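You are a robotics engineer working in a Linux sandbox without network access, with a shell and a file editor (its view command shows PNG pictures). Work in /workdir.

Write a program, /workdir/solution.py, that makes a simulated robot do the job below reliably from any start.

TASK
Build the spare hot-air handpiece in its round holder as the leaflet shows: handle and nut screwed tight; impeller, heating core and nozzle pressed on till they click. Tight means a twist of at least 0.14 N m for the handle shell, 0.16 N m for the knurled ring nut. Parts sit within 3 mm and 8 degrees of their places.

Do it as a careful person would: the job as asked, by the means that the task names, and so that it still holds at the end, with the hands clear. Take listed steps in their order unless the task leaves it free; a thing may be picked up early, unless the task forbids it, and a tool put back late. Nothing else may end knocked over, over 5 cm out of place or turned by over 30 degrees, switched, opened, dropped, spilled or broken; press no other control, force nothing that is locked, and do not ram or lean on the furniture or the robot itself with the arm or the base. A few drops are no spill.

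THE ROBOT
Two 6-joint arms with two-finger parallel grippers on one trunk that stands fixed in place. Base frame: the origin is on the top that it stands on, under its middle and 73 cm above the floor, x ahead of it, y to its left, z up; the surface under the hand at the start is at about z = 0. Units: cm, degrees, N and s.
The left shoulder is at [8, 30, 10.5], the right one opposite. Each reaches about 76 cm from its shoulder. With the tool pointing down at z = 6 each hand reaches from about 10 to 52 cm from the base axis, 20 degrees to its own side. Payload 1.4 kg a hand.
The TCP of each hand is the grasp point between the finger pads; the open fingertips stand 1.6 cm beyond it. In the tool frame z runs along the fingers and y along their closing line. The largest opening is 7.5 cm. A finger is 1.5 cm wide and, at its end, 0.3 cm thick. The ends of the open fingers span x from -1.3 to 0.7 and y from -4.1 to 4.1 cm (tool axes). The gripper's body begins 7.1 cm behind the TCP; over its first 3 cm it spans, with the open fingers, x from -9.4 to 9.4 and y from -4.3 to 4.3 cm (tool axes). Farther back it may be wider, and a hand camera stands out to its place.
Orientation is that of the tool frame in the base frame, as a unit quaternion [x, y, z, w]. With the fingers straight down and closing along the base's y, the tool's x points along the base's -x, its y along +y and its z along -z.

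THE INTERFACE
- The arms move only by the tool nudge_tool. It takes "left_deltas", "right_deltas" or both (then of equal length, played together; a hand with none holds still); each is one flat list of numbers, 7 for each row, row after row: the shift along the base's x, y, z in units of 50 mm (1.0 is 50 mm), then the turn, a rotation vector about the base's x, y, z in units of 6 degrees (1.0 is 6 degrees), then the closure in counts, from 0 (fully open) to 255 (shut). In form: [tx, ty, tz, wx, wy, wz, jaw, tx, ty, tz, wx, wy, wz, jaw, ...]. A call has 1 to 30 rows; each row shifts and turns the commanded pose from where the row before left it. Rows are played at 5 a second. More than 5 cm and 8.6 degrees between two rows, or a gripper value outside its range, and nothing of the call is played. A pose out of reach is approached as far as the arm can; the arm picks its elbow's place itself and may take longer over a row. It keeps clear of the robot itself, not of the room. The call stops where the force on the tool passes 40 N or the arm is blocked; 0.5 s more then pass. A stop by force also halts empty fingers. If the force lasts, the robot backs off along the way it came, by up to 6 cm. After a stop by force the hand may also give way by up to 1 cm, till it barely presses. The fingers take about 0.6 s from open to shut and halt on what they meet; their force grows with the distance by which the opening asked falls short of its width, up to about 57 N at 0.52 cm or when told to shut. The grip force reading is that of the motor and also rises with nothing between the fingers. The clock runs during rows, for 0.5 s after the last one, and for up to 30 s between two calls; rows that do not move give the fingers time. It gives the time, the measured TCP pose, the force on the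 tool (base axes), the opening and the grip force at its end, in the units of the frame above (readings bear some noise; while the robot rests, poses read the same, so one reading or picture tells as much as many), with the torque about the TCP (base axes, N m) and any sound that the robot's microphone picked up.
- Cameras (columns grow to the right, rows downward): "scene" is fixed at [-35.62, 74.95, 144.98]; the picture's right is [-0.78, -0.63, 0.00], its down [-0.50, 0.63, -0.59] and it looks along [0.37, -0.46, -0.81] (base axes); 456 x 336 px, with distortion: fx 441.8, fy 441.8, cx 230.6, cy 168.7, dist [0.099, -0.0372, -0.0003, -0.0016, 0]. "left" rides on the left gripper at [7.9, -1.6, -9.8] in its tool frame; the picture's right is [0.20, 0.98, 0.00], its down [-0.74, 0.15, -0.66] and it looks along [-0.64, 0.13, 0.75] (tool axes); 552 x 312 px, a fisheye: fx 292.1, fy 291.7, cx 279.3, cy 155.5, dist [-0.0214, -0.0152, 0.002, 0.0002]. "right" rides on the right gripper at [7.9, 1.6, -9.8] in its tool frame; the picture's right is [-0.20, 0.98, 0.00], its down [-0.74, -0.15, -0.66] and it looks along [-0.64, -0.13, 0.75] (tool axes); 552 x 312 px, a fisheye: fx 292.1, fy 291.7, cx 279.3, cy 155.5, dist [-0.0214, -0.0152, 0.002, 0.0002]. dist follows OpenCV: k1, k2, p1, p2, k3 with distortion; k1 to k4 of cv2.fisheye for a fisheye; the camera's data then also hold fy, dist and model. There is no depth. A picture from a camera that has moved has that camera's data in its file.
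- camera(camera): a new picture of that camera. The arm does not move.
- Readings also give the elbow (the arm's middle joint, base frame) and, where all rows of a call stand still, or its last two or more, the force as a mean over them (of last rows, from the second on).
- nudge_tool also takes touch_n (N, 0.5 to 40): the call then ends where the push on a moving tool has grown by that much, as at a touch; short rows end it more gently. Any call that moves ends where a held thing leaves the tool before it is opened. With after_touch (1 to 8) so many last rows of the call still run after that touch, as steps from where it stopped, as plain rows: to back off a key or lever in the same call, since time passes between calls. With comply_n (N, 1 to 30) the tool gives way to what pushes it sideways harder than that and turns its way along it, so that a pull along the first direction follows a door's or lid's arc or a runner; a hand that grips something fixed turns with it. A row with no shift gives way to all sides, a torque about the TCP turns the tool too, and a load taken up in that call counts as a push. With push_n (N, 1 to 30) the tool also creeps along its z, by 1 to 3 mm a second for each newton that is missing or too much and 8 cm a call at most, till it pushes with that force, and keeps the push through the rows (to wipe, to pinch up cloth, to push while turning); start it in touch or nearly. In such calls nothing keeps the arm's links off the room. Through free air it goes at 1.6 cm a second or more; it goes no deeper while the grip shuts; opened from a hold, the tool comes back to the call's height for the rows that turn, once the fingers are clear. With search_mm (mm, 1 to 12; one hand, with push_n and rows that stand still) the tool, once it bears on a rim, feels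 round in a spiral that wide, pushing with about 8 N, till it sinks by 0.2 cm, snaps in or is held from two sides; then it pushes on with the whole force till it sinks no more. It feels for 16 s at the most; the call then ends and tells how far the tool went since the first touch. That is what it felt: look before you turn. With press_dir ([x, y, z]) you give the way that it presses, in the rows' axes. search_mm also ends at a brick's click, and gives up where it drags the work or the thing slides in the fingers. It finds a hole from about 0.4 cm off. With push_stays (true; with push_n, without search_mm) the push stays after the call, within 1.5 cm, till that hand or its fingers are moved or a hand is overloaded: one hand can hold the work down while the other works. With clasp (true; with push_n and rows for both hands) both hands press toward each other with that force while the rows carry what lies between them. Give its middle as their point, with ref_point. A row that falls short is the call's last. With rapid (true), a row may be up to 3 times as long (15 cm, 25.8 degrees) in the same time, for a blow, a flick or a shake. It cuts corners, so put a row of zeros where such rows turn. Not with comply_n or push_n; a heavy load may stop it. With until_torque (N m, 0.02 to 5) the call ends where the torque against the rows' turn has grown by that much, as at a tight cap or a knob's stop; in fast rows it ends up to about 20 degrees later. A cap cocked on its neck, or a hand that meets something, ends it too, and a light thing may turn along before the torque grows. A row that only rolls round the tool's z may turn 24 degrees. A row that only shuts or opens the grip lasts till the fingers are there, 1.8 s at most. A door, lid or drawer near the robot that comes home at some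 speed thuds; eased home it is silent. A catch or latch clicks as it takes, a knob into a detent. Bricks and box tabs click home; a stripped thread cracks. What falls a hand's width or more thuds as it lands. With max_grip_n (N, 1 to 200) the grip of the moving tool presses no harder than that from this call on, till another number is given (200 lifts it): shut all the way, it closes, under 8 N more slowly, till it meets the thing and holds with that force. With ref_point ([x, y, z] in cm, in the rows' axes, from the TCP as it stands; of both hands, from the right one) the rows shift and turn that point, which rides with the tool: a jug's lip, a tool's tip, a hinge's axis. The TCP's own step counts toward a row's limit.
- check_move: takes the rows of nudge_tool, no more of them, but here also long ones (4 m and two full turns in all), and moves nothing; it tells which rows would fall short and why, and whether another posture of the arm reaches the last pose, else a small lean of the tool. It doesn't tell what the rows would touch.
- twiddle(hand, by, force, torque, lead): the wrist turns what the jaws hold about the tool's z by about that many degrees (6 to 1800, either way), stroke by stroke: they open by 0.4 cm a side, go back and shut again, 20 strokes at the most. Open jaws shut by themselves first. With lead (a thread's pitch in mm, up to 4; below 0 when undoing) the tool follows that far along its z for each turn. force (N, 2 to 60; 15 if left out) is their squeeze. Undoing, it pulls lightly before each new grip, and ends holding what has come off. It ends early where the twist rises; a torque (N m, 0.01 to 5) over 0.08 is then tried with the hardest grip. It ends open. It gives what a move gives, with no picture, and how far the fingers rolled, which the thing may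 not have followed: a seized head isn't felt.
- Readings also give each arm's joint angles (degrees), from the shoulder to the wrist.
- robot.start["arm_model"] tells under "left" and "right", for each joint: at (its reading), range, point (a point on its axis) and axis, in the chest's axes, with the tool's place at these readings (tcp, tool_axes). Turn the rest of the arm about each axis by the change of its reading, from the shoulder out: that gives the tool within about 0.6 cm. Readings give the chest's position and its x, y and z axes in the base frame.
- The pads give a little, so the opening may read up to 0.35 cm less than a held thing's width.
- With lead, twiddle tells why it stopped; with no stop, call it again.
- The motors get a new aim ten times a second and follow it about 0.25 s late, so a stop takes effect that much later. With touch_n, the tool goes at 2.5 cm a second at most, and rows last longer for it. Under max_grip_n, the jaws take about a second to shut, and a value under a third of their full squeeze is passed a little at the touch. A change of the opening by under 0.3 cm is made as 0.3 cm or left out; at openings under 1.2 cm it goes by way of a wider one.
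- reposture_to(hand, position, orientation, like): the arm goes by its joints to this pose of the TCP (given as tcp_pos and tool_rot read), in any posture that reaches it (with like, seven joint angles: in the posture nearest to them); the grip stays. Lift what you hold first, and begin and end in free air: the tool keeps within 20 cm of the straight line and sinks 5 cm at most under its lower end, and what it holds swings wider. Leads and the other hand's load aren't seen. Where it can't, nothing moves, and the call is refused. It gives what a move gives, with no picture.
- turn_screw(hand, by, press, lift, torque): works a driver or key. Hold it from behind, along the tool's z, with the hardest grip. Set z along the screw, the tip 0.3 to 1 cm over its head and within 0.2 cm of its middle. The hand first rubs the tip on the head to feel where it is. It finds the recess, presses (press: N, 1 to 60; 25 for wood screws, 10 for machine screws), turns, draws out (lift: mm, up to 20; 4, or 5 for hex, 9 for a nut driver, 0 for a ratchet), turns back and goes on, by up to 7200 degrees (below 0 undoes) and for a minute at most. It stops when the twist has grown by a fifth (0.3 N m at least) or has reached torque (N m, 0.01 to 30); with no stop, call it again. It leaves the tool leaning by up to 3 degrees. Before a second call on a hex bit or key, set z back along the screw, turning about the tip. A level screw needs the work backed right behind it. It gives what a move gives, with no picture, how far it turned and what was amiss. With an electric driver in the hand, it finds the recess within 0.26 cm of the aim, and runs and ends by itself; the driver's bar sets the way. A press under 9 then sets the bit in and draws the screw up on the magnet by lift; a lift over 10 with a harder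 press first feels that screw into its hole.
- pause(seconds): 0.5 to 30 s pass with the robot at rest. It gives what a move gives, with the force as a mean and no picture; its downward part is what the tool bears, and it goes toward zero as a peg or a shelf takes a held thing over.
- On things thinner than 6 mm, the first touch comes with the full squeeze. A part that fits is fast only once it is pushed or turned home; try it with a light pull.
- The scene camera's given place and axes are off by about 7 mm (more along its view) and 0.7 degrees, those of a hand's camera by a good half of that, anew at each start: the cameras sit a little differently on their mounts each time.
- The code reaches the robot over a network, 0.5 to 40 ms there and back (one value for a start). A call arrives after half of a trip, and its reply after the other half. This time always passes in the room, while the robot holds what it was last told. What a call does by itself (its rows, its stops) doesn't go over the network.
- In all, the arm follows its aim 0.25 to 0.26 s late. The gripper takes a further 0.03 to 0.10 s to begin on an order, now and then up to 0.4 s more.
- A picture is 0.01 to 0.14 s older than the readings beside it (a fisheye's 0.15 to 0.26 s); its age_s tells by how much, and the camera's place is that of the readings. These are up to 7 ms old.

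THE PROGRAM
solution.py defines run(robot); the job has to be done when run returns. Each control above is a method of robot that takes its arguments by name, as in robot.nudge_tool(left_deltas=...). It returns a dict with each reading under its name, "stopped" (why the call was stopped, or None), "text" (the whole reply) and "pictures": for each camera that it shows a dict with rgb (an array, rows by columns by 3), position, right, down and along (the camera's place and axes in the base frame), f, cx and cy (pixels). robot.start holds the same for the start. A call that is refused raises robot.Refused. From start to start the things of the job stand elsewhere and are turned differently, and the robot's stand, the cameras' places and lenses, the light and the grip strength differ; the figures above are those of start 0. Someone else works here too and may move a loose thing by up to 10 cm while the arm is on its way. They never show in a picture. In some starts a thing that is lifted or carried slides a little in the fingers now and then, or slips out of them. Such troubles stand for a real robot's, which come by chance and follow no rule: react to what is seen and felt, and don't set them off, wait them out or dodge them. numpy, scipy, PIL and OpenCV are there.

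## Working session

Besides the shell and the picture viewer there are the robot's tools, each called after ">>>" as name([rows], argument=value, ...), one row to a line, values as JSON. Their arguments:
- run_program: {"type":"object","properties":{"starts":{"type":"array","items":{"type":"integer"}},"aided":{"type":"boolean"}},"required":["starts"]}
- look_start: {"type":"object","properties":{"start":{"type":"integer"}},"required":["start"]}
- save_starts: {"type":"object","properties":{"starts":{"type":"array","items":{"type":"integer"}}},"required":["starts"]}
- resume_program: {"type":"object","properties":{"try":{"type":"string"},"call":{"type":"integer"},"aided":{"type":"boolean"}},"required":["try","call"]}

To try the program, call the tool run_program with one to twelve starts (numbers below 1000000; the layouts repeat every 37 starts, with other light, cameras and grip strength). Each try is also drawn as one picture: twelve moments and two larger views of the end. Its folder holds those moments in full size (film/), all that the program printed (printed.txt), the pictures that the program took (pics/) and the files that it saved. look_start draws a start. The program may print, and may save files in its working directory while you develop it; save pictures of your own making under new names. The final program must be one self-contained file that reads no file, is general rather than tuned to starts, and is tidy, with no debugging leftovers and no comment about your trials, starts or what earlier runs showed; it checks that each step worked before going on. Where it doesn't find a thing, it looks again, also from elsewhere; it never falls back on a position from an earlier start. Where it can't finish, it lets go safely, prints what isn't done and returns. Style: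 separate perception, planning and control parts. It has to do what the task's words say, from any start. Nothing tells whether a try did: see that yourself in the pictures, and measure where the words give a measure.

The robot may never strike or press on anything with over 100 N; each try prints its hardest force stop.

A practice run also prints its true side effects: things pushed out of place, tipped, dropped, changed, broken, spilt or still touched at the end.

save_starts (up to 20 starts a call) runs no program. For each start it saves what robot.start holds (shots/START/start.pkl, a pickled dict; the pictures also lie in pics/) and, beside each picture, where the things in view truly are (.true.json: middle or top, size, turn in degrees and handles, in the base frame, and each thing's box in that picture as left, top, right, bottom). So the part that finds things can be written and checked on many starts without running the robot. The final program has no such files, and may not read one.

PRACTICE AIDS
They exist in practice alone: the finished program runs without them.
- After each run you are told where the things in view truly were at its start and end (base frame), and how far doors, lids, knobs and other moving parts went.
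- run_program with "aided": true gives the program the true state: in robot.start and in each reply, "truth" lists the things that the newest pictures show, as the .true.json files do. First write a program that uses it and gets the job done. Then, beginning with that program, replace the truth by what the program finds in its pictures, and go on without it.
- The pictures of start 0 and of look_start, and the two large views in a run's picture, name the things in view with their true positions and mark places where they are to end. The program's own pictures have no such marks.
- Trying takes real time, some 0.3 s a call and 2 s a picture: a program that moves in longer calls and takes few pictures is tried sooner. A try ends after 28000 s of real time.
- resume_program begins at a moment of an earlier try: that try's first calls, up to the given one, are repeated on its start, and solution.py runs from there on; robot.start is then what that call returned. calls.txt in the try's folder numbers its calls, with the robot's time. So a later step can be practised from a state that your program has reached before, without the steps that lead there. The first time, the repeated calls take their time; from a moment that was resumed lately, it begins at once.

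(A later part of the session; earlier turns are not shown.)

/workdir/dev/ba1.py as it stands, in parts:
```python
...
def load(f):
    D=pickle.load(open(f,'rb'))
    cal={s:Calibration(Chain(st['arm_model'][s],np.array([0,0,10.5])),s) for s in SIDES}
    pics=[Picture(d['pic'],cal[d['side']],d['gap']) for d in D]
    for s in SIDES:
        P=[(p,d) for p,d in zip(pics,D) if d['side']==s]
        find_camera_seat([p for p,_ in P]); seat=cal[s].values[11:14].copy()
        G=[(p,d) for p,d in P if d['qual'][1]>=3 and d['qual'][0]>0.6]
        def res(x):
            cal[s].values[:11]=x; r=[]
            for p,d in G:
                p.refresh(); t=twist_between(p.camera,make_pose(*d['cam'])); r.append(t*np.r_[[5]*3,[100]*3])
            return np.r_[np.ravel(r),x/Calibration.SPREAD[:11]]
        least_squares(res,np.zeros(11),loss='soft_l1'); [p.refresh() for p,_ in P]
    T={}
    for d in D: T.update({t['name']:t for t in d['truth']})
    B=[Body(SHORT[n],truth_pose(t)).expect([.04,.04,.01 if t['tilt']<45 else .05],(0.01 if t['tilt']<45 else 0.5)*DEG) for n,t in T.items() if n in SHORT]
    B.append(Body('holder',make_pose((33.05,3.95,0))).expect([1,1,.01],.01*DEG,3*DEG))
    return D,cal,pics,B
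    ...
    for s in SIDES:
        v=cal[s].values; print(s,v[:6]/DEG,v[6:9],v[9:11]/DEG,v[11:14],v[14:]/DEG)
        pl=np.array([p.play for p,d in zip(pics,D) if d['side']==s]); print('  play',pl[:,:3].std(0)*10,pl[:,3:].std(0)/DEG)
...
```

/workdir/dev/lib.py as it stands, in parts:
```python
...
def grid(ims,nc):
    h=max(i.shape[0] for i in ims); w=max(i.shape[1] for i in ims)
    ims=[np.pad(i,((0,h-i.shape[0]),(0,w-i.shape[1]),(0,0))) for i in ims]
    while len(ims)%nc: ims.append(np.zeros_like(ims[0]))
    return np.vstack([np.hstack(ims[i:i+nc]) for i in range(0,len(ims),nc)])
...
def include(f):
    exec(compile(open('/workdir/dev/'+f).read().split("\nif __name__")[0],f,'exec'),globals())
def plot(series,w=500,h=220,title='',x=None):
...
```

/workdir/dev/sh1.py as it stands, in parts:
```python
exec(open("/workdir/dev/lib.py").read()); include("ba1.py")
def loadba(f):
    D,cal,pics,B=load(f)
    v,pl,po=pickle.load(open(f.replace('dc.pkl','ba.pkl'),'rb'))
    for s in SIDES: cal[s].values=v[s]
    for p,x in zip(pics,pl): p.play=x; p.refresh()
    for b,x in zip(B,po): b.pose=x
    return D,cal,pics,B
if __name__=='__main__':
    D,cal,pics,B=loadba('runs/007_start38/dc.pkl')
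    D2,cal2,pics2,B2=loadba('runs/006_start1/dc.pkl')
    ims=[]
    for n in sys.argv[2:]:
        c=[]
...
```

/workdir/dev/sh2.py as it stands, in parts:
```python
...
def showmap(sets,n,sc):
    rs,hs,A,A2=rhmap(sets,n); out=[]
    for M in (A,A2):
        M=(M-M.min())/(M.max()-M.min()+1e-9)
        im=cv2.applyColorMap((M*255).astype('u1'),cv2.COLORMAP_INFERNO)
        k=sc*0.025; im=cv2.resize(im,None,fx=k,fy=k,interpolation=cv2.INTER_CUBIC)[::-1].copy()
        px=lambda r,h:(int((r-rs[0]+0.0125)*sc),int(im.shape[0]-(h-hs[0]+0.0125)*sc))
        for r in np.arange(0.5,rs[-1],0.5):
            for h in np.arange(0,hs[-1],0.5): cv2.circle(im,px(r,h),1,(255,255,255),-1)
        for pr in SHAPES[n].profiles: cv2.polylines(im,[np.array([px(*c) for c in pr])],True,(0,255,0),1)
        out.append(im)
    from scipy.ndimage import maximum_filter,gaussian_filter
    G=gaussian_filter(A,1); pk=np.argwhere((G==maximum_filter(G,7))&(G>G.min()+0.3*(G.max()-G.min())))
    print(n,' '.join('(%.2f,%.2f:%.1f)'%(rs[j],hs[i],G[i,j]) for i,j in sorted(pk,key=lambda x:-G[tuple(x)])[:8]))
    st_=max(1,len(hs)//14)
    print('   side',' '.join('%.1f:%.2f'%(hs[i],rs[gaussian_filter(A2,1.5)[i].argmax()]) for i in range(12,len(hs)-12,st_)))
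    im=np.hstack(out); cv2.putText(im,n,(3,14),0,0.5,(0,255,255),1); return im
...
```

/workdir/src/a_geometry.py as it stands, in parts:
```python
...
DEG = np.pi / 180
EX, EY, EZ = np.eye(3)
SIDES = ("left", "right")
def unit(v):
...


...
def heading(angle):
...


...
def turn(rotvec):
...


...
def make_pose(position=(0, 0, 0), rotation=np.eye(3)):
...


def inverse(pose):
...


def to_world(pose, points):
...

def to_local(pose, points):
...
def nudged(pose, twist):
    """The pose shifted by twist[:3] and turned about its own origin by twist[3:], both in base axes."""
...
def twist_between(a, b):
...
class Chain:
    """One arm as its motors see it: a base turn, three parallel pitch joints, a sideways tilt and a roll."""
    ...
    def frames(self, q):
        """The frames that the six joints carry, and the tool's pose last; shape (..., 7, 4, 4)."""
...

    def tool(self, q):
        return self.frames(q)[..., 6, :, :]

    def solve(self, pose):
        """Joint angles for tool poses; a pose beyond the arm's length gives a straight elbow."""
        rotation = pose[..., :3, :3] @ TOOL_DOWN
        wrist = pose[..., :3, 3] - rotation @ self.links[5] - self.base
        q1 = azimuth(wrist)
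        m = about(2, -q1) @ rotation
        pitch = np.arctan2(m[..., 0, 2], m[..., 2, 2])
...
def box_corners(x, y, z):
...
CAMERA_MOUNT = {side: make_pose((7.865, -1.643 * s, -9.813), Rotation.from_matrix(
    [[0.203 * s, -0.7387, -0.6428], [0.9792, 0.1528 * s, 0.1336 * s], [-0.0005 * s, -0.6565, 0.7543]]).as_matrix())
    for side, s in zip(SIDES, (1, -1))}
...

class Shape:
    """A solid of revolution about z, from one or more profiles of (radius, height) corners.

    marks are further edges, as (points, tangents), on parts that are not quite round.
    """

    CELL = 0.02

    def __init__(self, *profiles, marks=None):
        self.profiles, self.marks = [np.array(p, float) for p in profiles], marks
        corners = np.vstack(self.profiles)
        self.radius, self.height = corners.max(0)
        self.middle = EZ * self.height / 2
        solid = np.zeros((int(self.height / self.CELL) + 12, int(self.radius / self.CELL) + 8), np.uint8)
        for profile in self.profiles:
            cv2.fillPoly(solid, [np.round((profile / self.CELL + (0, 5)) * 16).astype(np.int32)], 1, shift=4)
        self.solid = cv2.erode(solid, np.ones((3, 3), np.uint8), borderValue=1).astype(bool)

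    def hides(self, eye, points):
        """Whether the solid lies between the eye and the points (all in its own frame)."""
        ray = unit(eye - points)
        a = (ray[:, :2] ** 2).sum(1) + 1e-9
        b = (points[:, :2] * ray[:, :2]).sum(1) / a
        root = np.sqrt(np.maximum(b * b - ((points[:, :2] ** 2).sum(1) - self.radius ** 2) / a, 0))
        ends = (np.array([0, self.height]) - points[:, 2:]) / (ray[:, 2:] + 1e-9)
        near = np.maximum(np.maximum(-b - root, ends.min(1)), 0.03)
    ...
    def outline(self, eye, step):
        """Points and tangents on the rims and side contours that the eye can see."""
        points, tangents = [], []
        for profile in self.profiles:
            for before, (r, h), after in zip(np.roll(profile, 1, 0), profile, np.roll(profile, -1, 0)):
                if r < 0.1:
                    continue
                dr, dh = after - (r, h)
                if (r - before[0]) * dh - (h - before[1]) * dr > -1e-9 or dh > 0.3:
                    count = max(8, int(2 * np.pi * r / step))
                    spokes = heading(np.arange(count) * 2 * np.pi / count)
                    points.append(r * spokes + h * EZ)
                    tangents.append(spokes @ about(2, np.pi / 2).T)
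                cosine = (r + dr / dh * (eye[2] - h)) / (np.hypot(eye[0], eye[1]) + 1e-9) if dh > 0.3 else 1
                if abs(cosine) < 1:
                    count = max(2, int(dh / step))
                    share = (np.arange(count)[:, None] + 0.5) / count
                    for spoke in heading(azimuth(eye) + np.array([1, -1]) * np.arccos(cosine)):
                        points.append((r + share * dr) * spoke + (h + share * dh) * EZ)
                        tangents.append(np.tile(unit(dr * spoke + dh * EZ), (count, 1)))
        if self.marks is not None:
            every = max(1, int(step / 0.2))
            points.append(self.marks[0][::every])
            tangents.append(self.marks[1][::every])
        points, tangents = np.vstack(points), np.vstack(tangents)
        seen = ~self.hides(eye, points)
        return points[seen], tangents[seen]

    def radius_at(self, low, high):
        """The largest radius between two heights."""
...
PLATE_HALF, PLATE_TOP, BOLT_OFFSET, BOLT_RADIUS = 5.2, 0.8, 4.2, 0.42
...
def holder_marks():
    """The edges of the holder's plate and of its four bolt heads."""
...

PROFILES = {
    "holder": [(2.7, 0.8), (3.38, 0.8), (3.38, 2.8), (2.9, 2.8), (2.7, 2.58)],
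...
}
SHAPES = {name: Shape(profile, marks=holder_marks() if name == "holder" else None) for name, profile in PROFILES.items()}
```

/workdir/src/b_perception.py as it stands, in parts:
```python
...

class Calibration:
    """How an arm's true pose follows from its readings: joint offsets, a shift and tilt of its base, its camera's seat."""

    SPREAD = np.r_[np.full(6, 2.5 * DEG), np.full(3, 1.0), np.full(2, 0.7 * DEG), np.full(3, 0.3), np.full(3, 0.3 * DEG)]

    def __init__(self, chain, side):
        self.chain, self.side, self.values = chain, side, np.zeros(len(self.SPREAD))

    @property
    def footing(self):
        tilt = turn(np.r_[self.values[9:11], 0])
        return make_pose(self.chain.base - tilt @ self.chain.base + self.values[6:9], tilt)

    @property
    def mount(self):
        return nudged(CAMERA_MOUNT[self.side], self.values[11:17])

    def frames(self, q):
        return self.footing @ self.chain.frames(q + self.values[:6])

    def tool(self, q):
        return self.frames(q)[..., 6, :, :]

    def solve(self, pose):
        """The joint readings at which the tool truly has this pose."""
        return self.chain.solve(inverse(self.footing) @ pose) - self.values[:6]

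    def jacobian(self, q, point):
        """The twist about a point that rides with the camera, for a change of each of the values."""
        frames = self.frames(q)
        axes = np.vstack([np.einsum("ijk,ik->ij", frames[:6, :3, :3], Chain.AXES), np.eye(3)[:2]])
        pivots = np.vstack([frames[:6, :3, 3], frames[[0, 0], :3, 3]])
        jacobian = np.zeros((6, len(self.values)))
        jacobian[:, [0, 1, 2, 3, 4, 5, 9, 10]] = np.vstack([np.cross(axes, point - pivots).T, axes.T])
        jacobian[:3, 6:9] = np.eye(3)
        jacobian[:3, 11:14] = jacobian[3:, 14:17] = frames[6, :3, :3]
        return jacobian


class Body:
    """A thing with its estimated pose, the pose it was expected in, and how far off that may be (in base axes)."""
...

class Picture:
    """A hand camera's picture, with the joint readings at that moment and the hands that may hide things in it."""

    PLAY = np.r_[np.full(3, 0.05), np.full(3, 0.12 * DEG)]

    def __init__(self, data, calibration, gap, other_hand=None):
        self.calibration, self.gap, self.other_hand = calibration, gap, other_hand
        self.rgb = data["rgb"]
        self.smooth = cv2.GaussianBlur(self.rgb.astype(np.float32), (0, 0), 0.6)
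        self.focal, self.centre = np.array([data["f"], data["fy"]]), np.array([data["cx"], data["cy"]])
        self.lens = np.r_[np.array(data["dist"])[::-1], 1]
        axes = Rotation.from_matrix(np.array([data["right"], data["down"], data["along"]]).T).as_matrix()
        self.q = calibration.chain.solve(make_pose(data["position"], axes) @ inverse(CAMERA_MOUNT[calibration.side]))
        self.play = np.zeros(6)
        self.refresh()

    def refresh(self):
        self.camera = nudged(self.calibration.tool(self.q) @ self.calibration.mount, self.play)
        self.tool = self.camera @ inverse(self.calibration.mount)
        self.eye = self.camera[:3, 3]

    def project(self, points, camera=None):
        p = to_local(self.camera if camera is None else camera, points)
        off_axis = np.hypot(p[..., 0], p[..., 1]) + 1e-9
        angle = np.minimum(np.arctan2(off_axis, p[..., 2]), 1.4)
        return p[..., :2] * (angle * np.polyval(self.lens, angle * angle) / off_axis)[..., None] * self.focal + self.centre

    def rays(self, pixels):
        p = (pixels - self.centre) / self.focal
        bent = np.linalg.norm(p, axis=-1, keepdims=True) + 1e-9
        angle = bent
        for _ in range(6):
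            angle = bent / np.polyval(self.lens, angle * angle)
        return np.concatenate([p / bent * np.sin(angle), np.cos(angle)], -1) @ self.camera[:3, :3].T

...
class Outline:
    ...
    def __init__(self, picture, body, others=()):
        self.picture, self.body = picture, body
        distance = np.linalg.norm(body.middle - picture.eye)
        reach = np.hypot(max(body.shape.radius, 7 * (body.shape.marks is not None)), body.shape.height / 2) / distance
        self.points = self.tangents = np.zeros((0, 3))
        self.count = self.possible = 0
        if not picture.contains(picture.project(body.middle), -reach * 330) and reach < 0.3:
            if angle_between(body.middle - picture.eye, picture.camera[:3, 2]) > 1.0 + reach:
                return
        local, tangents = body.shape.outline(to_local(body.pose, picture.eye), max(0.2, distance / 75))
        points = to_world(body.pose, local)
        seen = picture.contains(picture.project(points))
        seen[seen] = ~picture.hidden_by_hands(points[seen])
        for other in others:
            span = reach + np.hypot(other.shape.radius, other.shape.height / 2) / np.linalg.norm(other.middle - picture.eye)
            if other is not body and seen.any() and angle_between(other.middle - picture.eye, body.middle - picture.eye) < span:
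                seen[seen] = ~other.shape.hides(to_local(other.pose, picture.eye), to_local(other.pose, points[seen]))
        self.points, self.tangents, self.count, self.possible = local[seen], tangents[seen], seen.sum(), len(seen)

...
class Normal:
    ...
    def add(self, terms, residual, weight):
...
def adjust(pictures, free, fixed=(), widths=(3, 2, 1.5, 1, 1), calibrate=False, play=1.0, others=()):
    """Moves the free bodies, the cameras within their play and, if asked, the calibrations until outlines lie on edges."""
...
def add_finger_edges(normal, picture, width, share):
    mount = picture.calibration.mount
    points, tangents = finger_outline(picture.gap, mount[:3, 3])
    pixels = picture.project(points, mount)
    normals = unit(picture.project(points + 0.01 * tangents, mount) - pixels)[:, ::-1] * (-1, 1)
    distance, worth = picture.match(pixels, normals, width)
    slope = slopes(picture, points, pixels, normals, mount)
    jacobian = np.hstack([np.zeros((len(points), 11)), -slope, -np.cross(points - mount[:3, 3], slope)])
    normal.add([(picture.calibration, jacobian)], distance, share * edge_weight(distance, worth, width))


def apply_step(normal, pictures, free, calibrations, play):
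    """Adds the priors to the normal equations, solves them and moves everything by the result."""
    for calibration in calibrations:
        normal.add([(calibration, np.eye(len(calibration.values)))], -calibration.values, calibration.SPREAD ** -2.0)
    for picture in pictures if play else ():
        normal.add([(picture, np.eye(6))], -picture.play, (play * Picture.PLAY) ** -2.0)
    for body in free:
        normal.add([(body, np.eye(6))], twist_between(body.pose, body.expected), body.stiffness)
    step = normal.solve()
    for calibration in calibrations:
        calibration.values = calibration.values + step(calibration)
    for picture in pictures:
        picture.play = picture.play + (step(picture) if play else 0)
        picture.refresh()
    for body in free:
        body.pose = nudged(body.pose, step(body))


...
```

```bash
cd /workdir; cat > dev/t.py <<'EOF'
exec(open('/workdir/dev/lib.py').read()); include('sh1.py')
_,cal,_,B=loadba('runs/006_start1/dc.pkl')
D=pickle.load(open('runs/011_start1/d.pkl','rb'))
print({k:v for k,v in D[0]['pic'].items() if k!='rgb'})
c=cal['left']; pics=[Picture(d['pic'],c,7.5) for d in D]
adjust(pics,[],B,widths=(4,3,2,1.5,1,1,1,1),play=8)
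pl=np.array([p.play for p in pics]); print('play',pl.mean(0)*np.r_[[10]*3,[1/DEG]*3],pl.std(0)*np.r_[[10]*3,[1/DEG]*3])
dq=np.array([np.linalg.solve(c.jacobian(p.q,p.eye)[:,:6],p.play-pl.mean(0)) for p in pics])/DEG
Q=np.array([p.q for p in pics])/DEG; C=np.array([d['cmd'] for d in D])/DEG; Q2=np.array([d['q'] for d in D])/DEG
print('q cam vs q tcp',(Q-Q2).std(0),(Q-Q2).mean(0))
ims=[plot([dq[:,j],Q[:,j]-C[:,j],0.1*np.sign(np.diff(Q[:,j],prepend=Q[0,j]))],w=700,title='q%d true-read(red), read-cmd(green)'%(j+1)) for j in range(6)]
cv2.imwrite('view/a.png',grid(ims,2))
tw=np.array([twist_between(c.tool(p.q),p.tool) for p in pics])*np.r_[[10]*3,[1/DEG]*3]; print('at tcp',tw.std(0),tw[:15].std(0))
for j in range(6):
    A=np.c_[np.ones(49),np.sign(np.diff(Q[:,j])),(Q-C)[1:,j]]; x=np.linalg.lstsq(A,dq[1:,j],rcond=None)[0]; print(j,x,dq[:,j].std(),(dq[1:,j]-A@x).std())
EOF
python3 dev/t.py
```

```text
{'position': array([28.48, 17.02, 19.28]), 'right': array([0.14, 0.99, 0.01]), 'down': array([ 0.78, -0.12,  0.61]), 'along': array([ 0.61, -0.07, -0.79]), 'f': 292.1, 'cx': 279.3, 'cy': 155.5, 'fy': 291.7, 'dist': array([-0.02, -0.02,  0.  ,  0.  ]), 'model': 'fisheye', 'age_s': 0.191}
play [ 0.7  -1.26 -0.83 -0.05 -0.33 -0.1 ] [0.34 0.7  0.31 0.07 0.1  0.13]
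q cam vs q tcp [0.03 0.06 0.08 0.07 0.05 0.05] [-0.07 -0.03  0.02 -0.02 -0.02  0.03]
at tcp [0.47 0.89 0.27 0.07 0.1  0.13] [0.19 0.26 0.13 0.03 0.04 0.04]Traceback (most recent call last):
  File "/workdir/dev/t.py", line 15, in <module>
    A=np.c_[np.ones(49),np.sign(np.diff(Q[:,j])),(Q-C)[1:,j]]; x=np.linalg.lstsq(A,dq[1:,j],rcond=None)[0]; print(j,x,dq[:,j].std(),(dq[1:,j]-A@x).std())
      ~~~~~^^^^^^^^^^^^^^^^^^^^^^^^^^^^^^^^^^^^^^^^^^^^^^^^^^
    res = self.concatenate(tuple(objs), axis=axis)
ValueError: all the input array dimensions except for the concatenation axis must match exactly, but along dimension 0, the array at index 0 has size 49 and the array at index 1 has size 50
```

View /workdir/view/a.png

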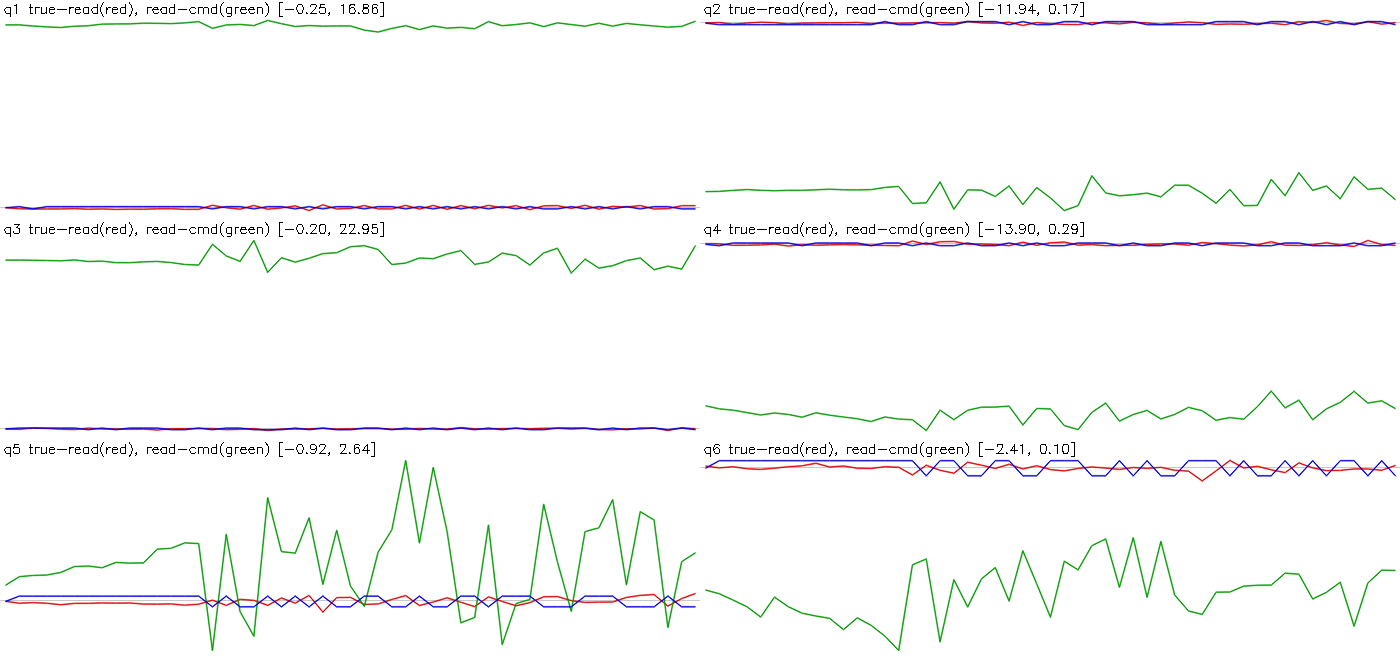

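```bash
cd /workdir; sed -i 's/np.ones(49)/np.ones(len(Q)-1)/; s/,(Q-C)\[1:,j\]\]/]/; s/\[dq\[:,j\],Q\[:,j\]-C\[:,j\],/[dq[:,j],/' dev/t.py; python3 dev/t.py | tail -6
```

```text
0 [ 0.04 -0.14] 0.14658731436977412 0.0626730995674739
1 [-0.   -0.02] 0.0586209356324046 0.05653421755782459
2 [-0.  0.] 0.07206271287067705 0.07260224792613304
3 [ 0.01 -0.07] 0.1029200632093988 0.08021523755320584
4 [ 0.01 -0.06] 0.06915621753077915 0.0381962067664904
5 [ 0.01 -0.02] 0.042682268843970486 0.0400494937358389
```

View /workdir/view/a.png

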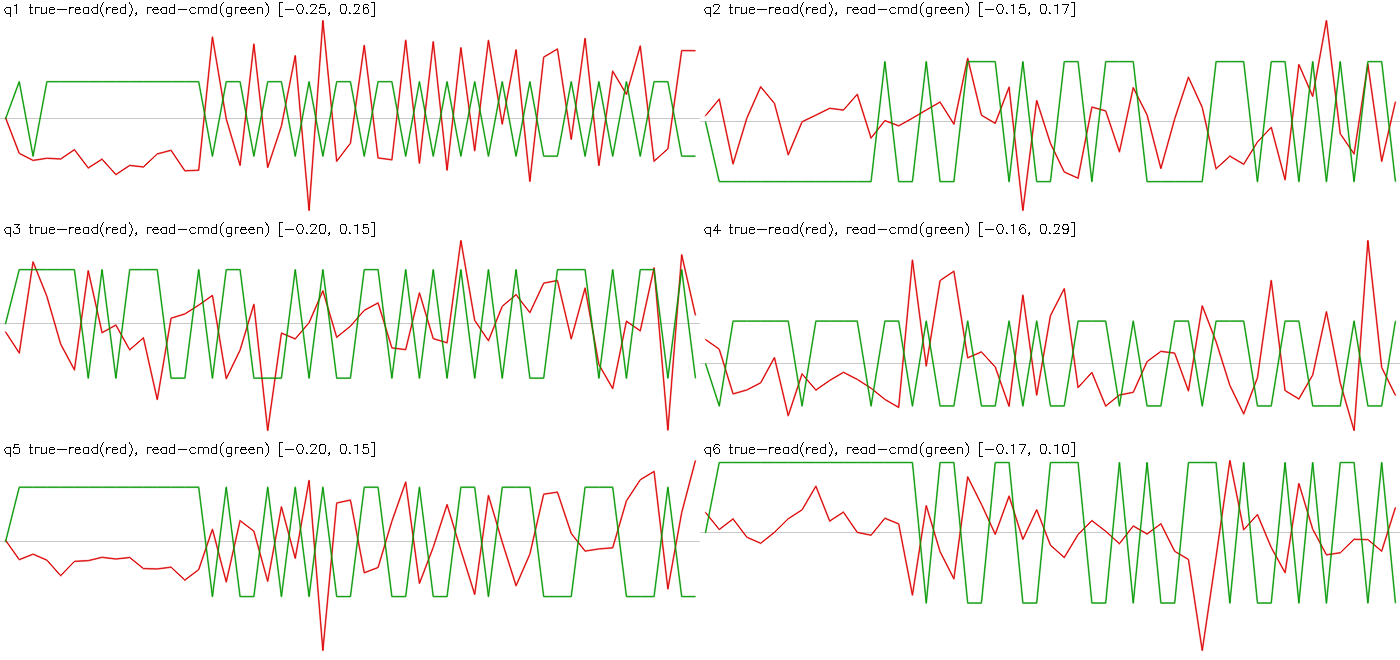

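```bash
cd /workdir; cat > dev/t.py <<'EOF'
exec(open('/workdir/dev/lib.py').read()); include('sh1.py')
for f in ('runs/006_start1/dc.pkl','runs/007_start38/dc.pkl'):
  D,cal,pics,B=loadba(f)
  N=adjust(pics,[],B,widths=(2,1.5,1,1,1),play=6)
  for s in SIDES:
    c=cal[s]; idx=[i for i,d in enumerate(D) if d['side']==s]
    Q=np.array([pics[i].q for i in idx]); sg=np.sign(np.diff(Q,axis=0,prepend=Q[:1]))
    rows={k:[] for k in ('base','back','flex','scale','link','sin')}; y=[]
    for n,i in enumerate(idx):
        p=pics[i]; sl=N.slots[id(p)]; H=N.matrix[np.ix_(sl,sl)]-np.diag((6*Picture.PLAY)**-2.)
        C=np.linalg.inv(H+np.eye(6)*1e-3)+np.diag(np.r_[[.02]*3,[.05*DEG]*3]**2); W=np.linalg.cholesky(np.linalg.inv(C)).T
        J=c.jacobian(p.q,p.eye); F=c.frames(p.q); P=F[:,:3,3]
        ax=np.einsum("ijk,ik->ij",F[:6,:3,:3],Chain.AXES)
        hand=to_world(F[6],np.array([[-3,0,-10.]]))[0]
        masses=[(2,(P[1]+P[2])/2,1.2,1),(3,(P[2]+P[3])/2,1.0,2),(4,P[4],.7,3),(5,hand,.9,5)]
        tq=np.array([sum(m*np.cross(x-P[j],-EZ)@ax[j] for _,x,m,last in masses if j<=last) for j in range(6)])/10
        rows['base'].append(W@J*c.SPREAD); rows['back'].append(W@J[:,:6]*sg[n]*DEG); rows['flex'].append(W@J[:,1:6]*tq[1:]*DEG)
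        rows['scale'].append(W@J[:,:6]*p.q*DEG); rows['sin'].append(np.hstack([W@J[:,:6]*np.sin(2*p.q)*DEG,W@J[:,:6]*np.cos(2*p.q)*DEG]))
        rows['link'].append(W@np.vstack([np.array([unit(P[2]-P[1]),unit(P[3]-P[2]),unit(P[4]-P[3]),ax[1],F[0,:3,0]]).T,np.zeros((3,5))]))
        y.append(W@p.play)
    y=np.concatenate(y); print(f,s,len(idx))
    for ks in (['base'],['base','back'],['base','back','flex'],['base','back','scale'],['base','back','link'],['base','back','flex','scale']):
        A=np.hstack([np.vstack(rows[k]) for k in ks]); x=np.linalg.solve(A.T@A+np.eye(A.shape[1]),A.T@y)
        print('  ',ks[-1],'chi2 %.0f'%((y-A@x)**2).sum(),x[17:] if len(ks)<3 else x[23:])
EOF
python3 dev/t.py
```

```text
runs/006_start1/dc.pkl left 23
   base chi2 486 []
   back chi2 285 [-0.12  0.02  0.   -0.06 -0.04 -0.  ]
   flex chi2 195 [ 0.03  0.11  0.33  0.99 -0.56]
   scale chi2 230 [-0.05  0.14  0.08 -0.38 -0.52  0.03]
   link chi2 255 [ 0.05 -0.01 -0.24 -0.02  0.05]
   scale chi2 174 [-0.11  0.28  0.48  1.24 -0.52 -0.07  1.2   0.11  0.49  0.09  0.03]
runs/006_start1/dc.pkl right 23
   base chi2 291 []
   back chi2 156 [-0.12 -0.01 -0.05 -0.01 -0.04 -0.01]
   flex chi2 98 [0.04 0.   0.32 1.15 0.17]
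   scale chi2 98 [-0.03  0.16 -0.1  -0.48 -0.6   0.01]
   link chi2 133 [-0.04  0.14 -0.01  0.05 -0.27]
   scale chi2 93 [ 0.05 -0.01  0.21  0.58  0.33 -0.02 -0.22 -0.12 -0.23 -0.34  0.  ]
runs/007_start38/dc.pkl left 26
   base chi2 711 []
   back chi2 468 [-0.12  0.03  0.01 -0.05  0.01  0.01]
   flex chi2 348 [ 0.04  0.08  0.23 -1.04 -1.2 ]
   scale chi2 378 [-0.07  0.23  0.03 -0.42 -2.01  0.  ]
   link chi2 428 [ 0.01 -0.18  0.64 -0.02  0.07]
   scale chi2 323 [-0.02  0.15  0.36 -0.99 -1.23 -0.06  0.46  0.08  0.26 -2.36  0.01]
runs/007_start38/dc.pkl right 25
   base chi2 790 []
   back chi2 650 [-0.05  0.05 -0.01 -0.06  0.02 -0.03]
   flex chi2 472 [ 0.04  0.03  0.27  0.87 -1.18]
   scale chi2 506 [-0.01  0.21 -0.09 -0.35 -0.59  0.03]
   link chi2 586 [-0.01 -0.16 -0.02  0.11 -0.04]
   scale chi2 435 [-0.03  0.08  0.38 -0.18 -1.04  0.03  0.54 -0.07  0.16 -0.77 -0.01]
```

```bash
cd /workdir; python3 - <<'EOF'
s=open('src/b_perception.py').read()
a=s.index('class Calibration:'); b=s.index('class Picture:')
s=s[:a]+'''class Calibration:
    """How an arm's true pose follows from its readings.

    The values: six joint offsets, a shift and a tilt of the base, the camera's seat, and four joints' sag per cm of lever.
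    """

    USUAL = np.r_[np.zeros(17), np.array([0.005, 0.01, 0.035, 0.07]) * DEG]
    SPREAD = np.r_[np.full(6, 2.5 * DEG), np.full(3, 1.0), np.full(2, 0.7 * DEG), np.full(3, 0.3), np.full(3, 0.3 * DEG),
                   np.array([0.01, 0.015, 0.015, 0.04]) * DEG]
    HAND_MASS = np.array([[-3.0, 0, -10]])

    def __init__(self, chain, side):
        self.chain, self.side, self.values = chain, side, self.USUAL.copy()

    @property
    def footing(self):
        tilt = turn(np.r_[self.values[9:11], 0])
        return make_pose(self.chain.base - tilt @ self.chain.base + self.values[6:9], tilt)

    @property
    def mount(self):
        return nudged(CAMERA_MOUNT[self.side], self.values[11:17])

    def levers(self, q):
        """The lever of the hand's weight about each joint."""
        frames = self.chain.frames(q)
        arms = to_world(frames[..., 6, :, :], self.HAND_MASS) - frames[..., :6, :3, 3]
        return (np.cross(arms, -EZ) * Chain.axes_of(frames)).sum(-1)

    def offsets(self, q):
        return self.values[:6] + np.r_[0, self.values[17:], 0] * self.levers(q)

    def frames(self, q):
        return self.footing @ self.chain.frames(q + self.offsets(q))

    def tool(self, q):
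        return self.frames(q)[..., 6, :, :]

    def solve(self, pose):
        """The joint readings at which the tool truly has this pose."""
        q = self.chain.solve(inverse(self.footing) @ pose)
        return q - self.offsets(q - self.offsets(q))

    def jacobian(self, q, point):
        """The twist about a point that rides with the camera, for a change of each of the values."""
        frames = self.frames(q)
        axes = np.vstack([Chain.axes_of(frames), np.eye(3)[:2]])
        pivots = np.vstack([frames[:6, :3, 3], frames[[0, 0], :3, 3]])
        jacobian = np.zeros((6, len(self.values)))
        jacobian[:, [0, 1, 2, 3, 4, 5, 9, 10]] = np.vstack([np.cross(axes, point - pivots).T, axes.T])
        jacobian[:3, 6:9] = np.eye(3)
        jacobian[:3, 11:14] = jacobian[3:, 14:17] = frames[6, :3, :3]
        jacobian[:, 17:] = jacobian[:, 1:5] * self.levers(q)[1:5]
        return jacobian


class Body:
    """A thing with its estimated pose, the pose it is expected in, and how far off that may be."""

    def __init__(self, name, pose):
        self.name, self.shape, self.pose = name, SHAPES[name], pose
        self.expect(0.1, 0.1 * DEG)

    @property
    def axis(self):
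        return self.pose[:3, 2]

    @property
    def foot(self):
        return self.pose[:3, 3]

    @property
    def middle(self):
        return self.at(self.shape.height / 2)

    def at(self, height):
        return self.foot + self.axis * height

    def expect(self, shift, tilt, spin=1e-3, axes=np.eye(3), pivot=None, parent=None):
        """Sets the prior: spreads of the pivot's shift and of the tilt along these axes, and of the spin.

        With a parent (another body, or the picture of the hand that holds it) the expected pose rides with that.
        """
        self.parent, self.expected = parent, self.pose if parent is None else inverse(parent.pose) @ self.pose
        lever = np.zeros(3) if pivot is None else pivot - self.foot
        rows = np.zeros((7, 6))
        rows[:3] = np.hstack([axes.T, np.cross(lever, axes.T)]) / np.reshape(shift, (-1, 1))
        rows[3:6, 3:] = axes.T @ (np.eye(3) - np.outer(self.axis, self.axis)) / np.reshape(tilt, (-1, 1))
        rows[6, 3:] = self.axis / spin
        self.stiffness = rows.T @ rows
        return self

    def add_prior(self, normal):
        terms, expected = [(self, np.eye(6))], self.expected
        if self.parent is not None:
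            expected, carried = self.parent.pose @ expected, np.eye(6)
            carried[:3, 3:] = np.cross(self.foot - self.parent.pose[:3, 3], np.eye(3))
            terms.append((self.parent, -carried))
        normal.add(terms, twist_between(self.pose, expected), self.stiffness)

    def distance(self, points):
        return self.shape.distance(to_local(self.pose, points))


'''+s[b:]
s=s.replace('''    def __init__(self, data, calibration, gap, other_hand=None):''','''    def __init__(self, data, calibration, gap, slack=0.0, other_hand=None):''')
s=s.replace('''inverse(CAMERA_MOUNT[calibration.side]))
''','''inverse(CAMERA_MOUNT[calibration.side])) + slack
''')
s=s.replace('''        self.camera = nudged(self.calibration.tool(self.q) @ self.calibration.mount, self.play)
        self.tool = self.camera @ inverse(self.calibration.mount)
        self.eye = self.camera[:3, 3]
''','''        self.pose = nudged(self.calibration.tool(self.q) @ self.calibration.mount, self.play)
        self.tool = self.pose @ inverse(self.calibration.mount)
        self.eye = self.pose[:3, 3]
''')
s=s.replace('self.camera if camera','self.pose if camera').replace('self.camera[:3, :3].T','self.pose[:3, :3].T').replace('picture.camera[','picture.pose[')
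s=s.replace('''-calibration.values, calibration.SPREAD ** -2.0)''','''calibration.USUAL - calibration.values,
                   calibration.SPREAD ** -2.0)''')
s=s.replace('''        normal.add([(body, np.eye(6))], twist_between(body.pose, body.expected), body.stiffness)
''','''        body.add_prior(normal)
''')
s=s.replace('''    jacobian = np.hstack([np.zeros((len(points), 11)), -slope, -np.cross(points - mount[:3, 3], slope)])
''','''    jacobian = np.zeros((len(points), len(picture.calibration.values)))
    jacobian[:, 11:17] = -np.hstack([slope, np.cross(points - mount[:3, 3], slope)])
''')
open('src/b_perception.py','w').write(s)

s=open('src/a_geometry.py').read()
s=s.replace('''    def tool(self, q):
        return self.frames(q)[..., 6, :, :]

    def solve(self, pose):
        """Joint angles''','''    def tool(self, q):
        return self.frames(q)[..., 6, :, :]

    @classmethod
    def axes_of(cls, frames):
        return (frames[..., :6, :3, :3] @ cls.AXES[..., None])[..., 0]

    def solve(self, pose):
        """Joint angles''')
s=s.replace('''class Shape:
    """A solid of revolution about z, from one or more profiles of (radius, height) corners.

    marks are further edges, as (points, tangents), on parts that are not quite round.
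    """

    CELL = 0.02

    def __init__(self, *profiles, marks=None):
        self.profiles, self.marks = [np.array(p, float) for p in profiles], marks
        corners = np.vstack(self.profiles)
        self.radius, self.height = corners.max(0)
        self.middle = EZ * self.height / 2
        solid = np.zeros((int(self.height / self.CELL) + 12, int(self.radius / self.CELL) + 8), np.uint8)
        for profile in self.profiles:
            cv2.fillPoly(solid, [np.round((profile / self.CELL + (0, 5)) * 16).astype(np.int32)], 1, shift=4)
        self.solid = cv2.erode(solid, np.ones((3, 3), np.uint8), borderValue=1).astype(bool)
''','''class Block:
    """A box, given by the pose of its middle and its half sizes."""

    def __init__(self, pose, half):
        self.pose, self.half = pose, np.array(half, float)

    def distance(self, points):
        beyond = np.abs(to_local(self.pose, points)) - self.half
        return np.linalg.norm(np.maximum(beyond, 0), axis=-1) + np.minimum(beyond.max(-1), 0)


class Shape:
    """A solid of revolution about z, from a profile of (radius, height) corners.

    A part that is not quite round has a block on it, and marks: further edges, as points and tangents.
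    """

    CELL = 0.02

    def __init__(self, profile, block=None, marks=None):
        self.profile, self.block, self.marks = np.array(profile, float), block, marks
        self.radius, self.height = self.profile.max(0)
        wide = self.radius if block is None else np.linalg.norm((np.abs(block.pose[:3, 3]) + block.half)[:2])
        self.reach = np.hypot(wide, self.height / 2)
        solid = np.zeros((int(self.height / self.CELL) + 12, int(self.radius / self.CELL) + 8), np.uint8)
        cv2.fillPoly(solid, [np.round((self.profile / self.CELL + (0, 5)) * 16).astype(np.int32)], 1, shift=4)
        self.solid = cv2.erode(solid, np.ones((3, 3), np.uint8), borderValue=1).astype(bool)
        self.apart = cv2.distanceTransform(1 - solid, cv2.DIST_L2, 5) * self.CELL

    def distance(self, points):
        cell = np.stack([points[..., 2] / self.CELL + 5, np.hypot(points[..., 0], points[..., 1]) / self.CELL], -1)
        inside = np.clip(cell, 0, np.array(self.apart.shape) - 1)
        index = np.round(inside).astype(int)
        distance = np.hypot(self.apart[index[..., 0], index[..., 1]], np.linalg.norm(cell - inside, axis=-1) * self.CELL)
        return distance if self.block is None else np.minimum(distance, self.block.distance(points))

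    def skin(self):
        """Points on the outside, about a centimetre apart."""
        spokes = heading(np.arange(10) * np.pi / 5)
        heights = np.linspace(0, self.height, int(self.height / 1.3) + 2)
        points = [self.radius_at(h - 0.1, h + 0.1) * spokes + h * EZ for h in heights]
        if self.block is not None:
            points.append(to_world(self.block.pose, box_corners(*[(-1, 1)] * 3) * self.block.half))
        return np.vstack(points)
''')
a=s.index('        for profile in self.profiles:\n            for before'); b=s.index('        if self.marks is not None:')
body=s[a:b].split('\n')[1:]
s=s[:a]+'\n'.join(l[4:] if l.strip() else l for l in body).replace('np.roll(profile, 1, 0), profile, np.roll(profile, -1, 0)','np.roll(self.profile, 1, 0), self.profile, np.roll(self.profile, -1, 0)')+s[b:]
s=s.replace('''SHAPES = {name: Shape(profile, marks=holder_marks() if name == "holder" else None) for name, profile in PROFILES.items()}''',
'''EXTRAS = {"holder": (Block(make_pose((0, 0, PLATE_TOP / 2)), (PLATE_HALF, PLATE_HALF, PLATE_TOP / 2)), holder_marks()),
          "drum": (Block(make_pose((3.6, 0, STUB_HEIGHT)), (1.05, STUB_RADIUS, STUB_RADIUS)), stub_marks())}
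SHAPES = {name: Shape(profile, *EXTRAS.get(name, ())) for name, profile in PROFILES.items()}''')
s=s.replace('''PROFILES = {''','''STUB_HEIGHT, STUB_RADIUS = 1.2, 0.45


def stub_marks():
    """The two sides of the drum's cable stub, as seen from above."""
    points = box_corners(np.arange(2.9, 4.2, 0.1), (-STUB_RADIUS, STUB_RADIUS), (STUB_HEIGHT,))
    return np.vstack([points[::2], points[1::2]]), np.tile(EX, (len(points), 1))


PROFILES = {''')
open('src/a_geometry.py','w').write(s)
s=open('src/b_perception.py').read()
s=s.replace('reach = np.hypot(max(body.shape.radius, 7 * (body.shape.marks is not None)), body.shape.height / 2) / distance','reach = body.shape.reach / distance')
s=s.replace('span = reach + np.hypot(other.shape.radius, other.shape.height / 2) / np.linalg.norm(other.middle - picture.eye)','span = reach + other.shape.reach / np.linalg.norm(other.middle - picture.eye)')
open('src/b_perception.py','w').write(s)
s=open('dev/ba1.py').read()
s=s.replace("    pics=[Picture(d['pic'],cal[d['side']],d['gap']) for d in D]\n","""    pics=[Picture(d['pic'],cal[d['side']],d['gap']) for d in D]
    for s in SIDES:
        P=[p for p,d in zip(pics,D) if d['side']==s]; Q=np.array([p.q for p in P])
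        for p,g in zip(P,np.sign(np.diff(Q,axis=0,prepend=Q[:1]))): p.q=p.q-g*np.array([.12,0,0,.05,.04,0])*DEG
""").replace('p.camera','p.pose').replace('v[14:]/DEG','v[14:17]/DEG,v[17:]/DEG*10')
open('dev/ba1.py','w').write(s)
EOF
sed -i 's/for pr in SHAPES\[n\].profiles:/for pr in [SHAPES[n].profile]:/' dev/sh2.py
python3 dev/ba1.py; python3 dev/sh1.py 1 drum holder handle nozzle
```

```text
5.573519706726074
left [-0.09  0.03 -0.15  2.72 -0.31 -2.6 ] [ 1.34  0.14 -0.23] [ 0.21 -0.81] [-0.16 -0.08  0.4 ] [-0.13  0.3  -0.05] [0.12 0.11 0.37 0.82]
  play [0.41 0.41 0.39] [0.08 0.09 0.08]
right [ 0.9   0.08  0.02 -0.67 -2.59 -0.26] [-0.07  0.13 -0.22] [ 0.15 -1.12] [-0.54 -0.47  0.15] [-0.02 -0.37  0.01] [0.1  0.09 0.35 0.73]
  play [0.24 0.46 0.4 ] [0.06 0.06 0.06]
[33.01  3.99 -0.01] -0.011480967789802845
6.934956312179565
left [-0.09  0.2  -0.15  2.57 -0.36 -2.78] [ 1.3   0.02 -0.28] [ 0.08 -1.03] [-0.59  0.31  0.45] [-0.15  0.01 -0.1 ] [0.12 0.14 0.33 0.45]
  play [0.56 0.37 0.38] [0.1  0.13 0.08]
right [ 0.78  0.09  0.3  -1.21 -2.49 -0.21] [-0.1   0.15  0.08] [-0.06 -1.08] [-0.53 -0.    0.16] [ 0.19 -0.1   0.14] [0.11 0.1  0.3  0.77]
  play [0.48 0.63 0.4 ] [0.11 0.11 0.12]
[33.01  3.99 -0.01] -1.5368529223232338e-05
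```

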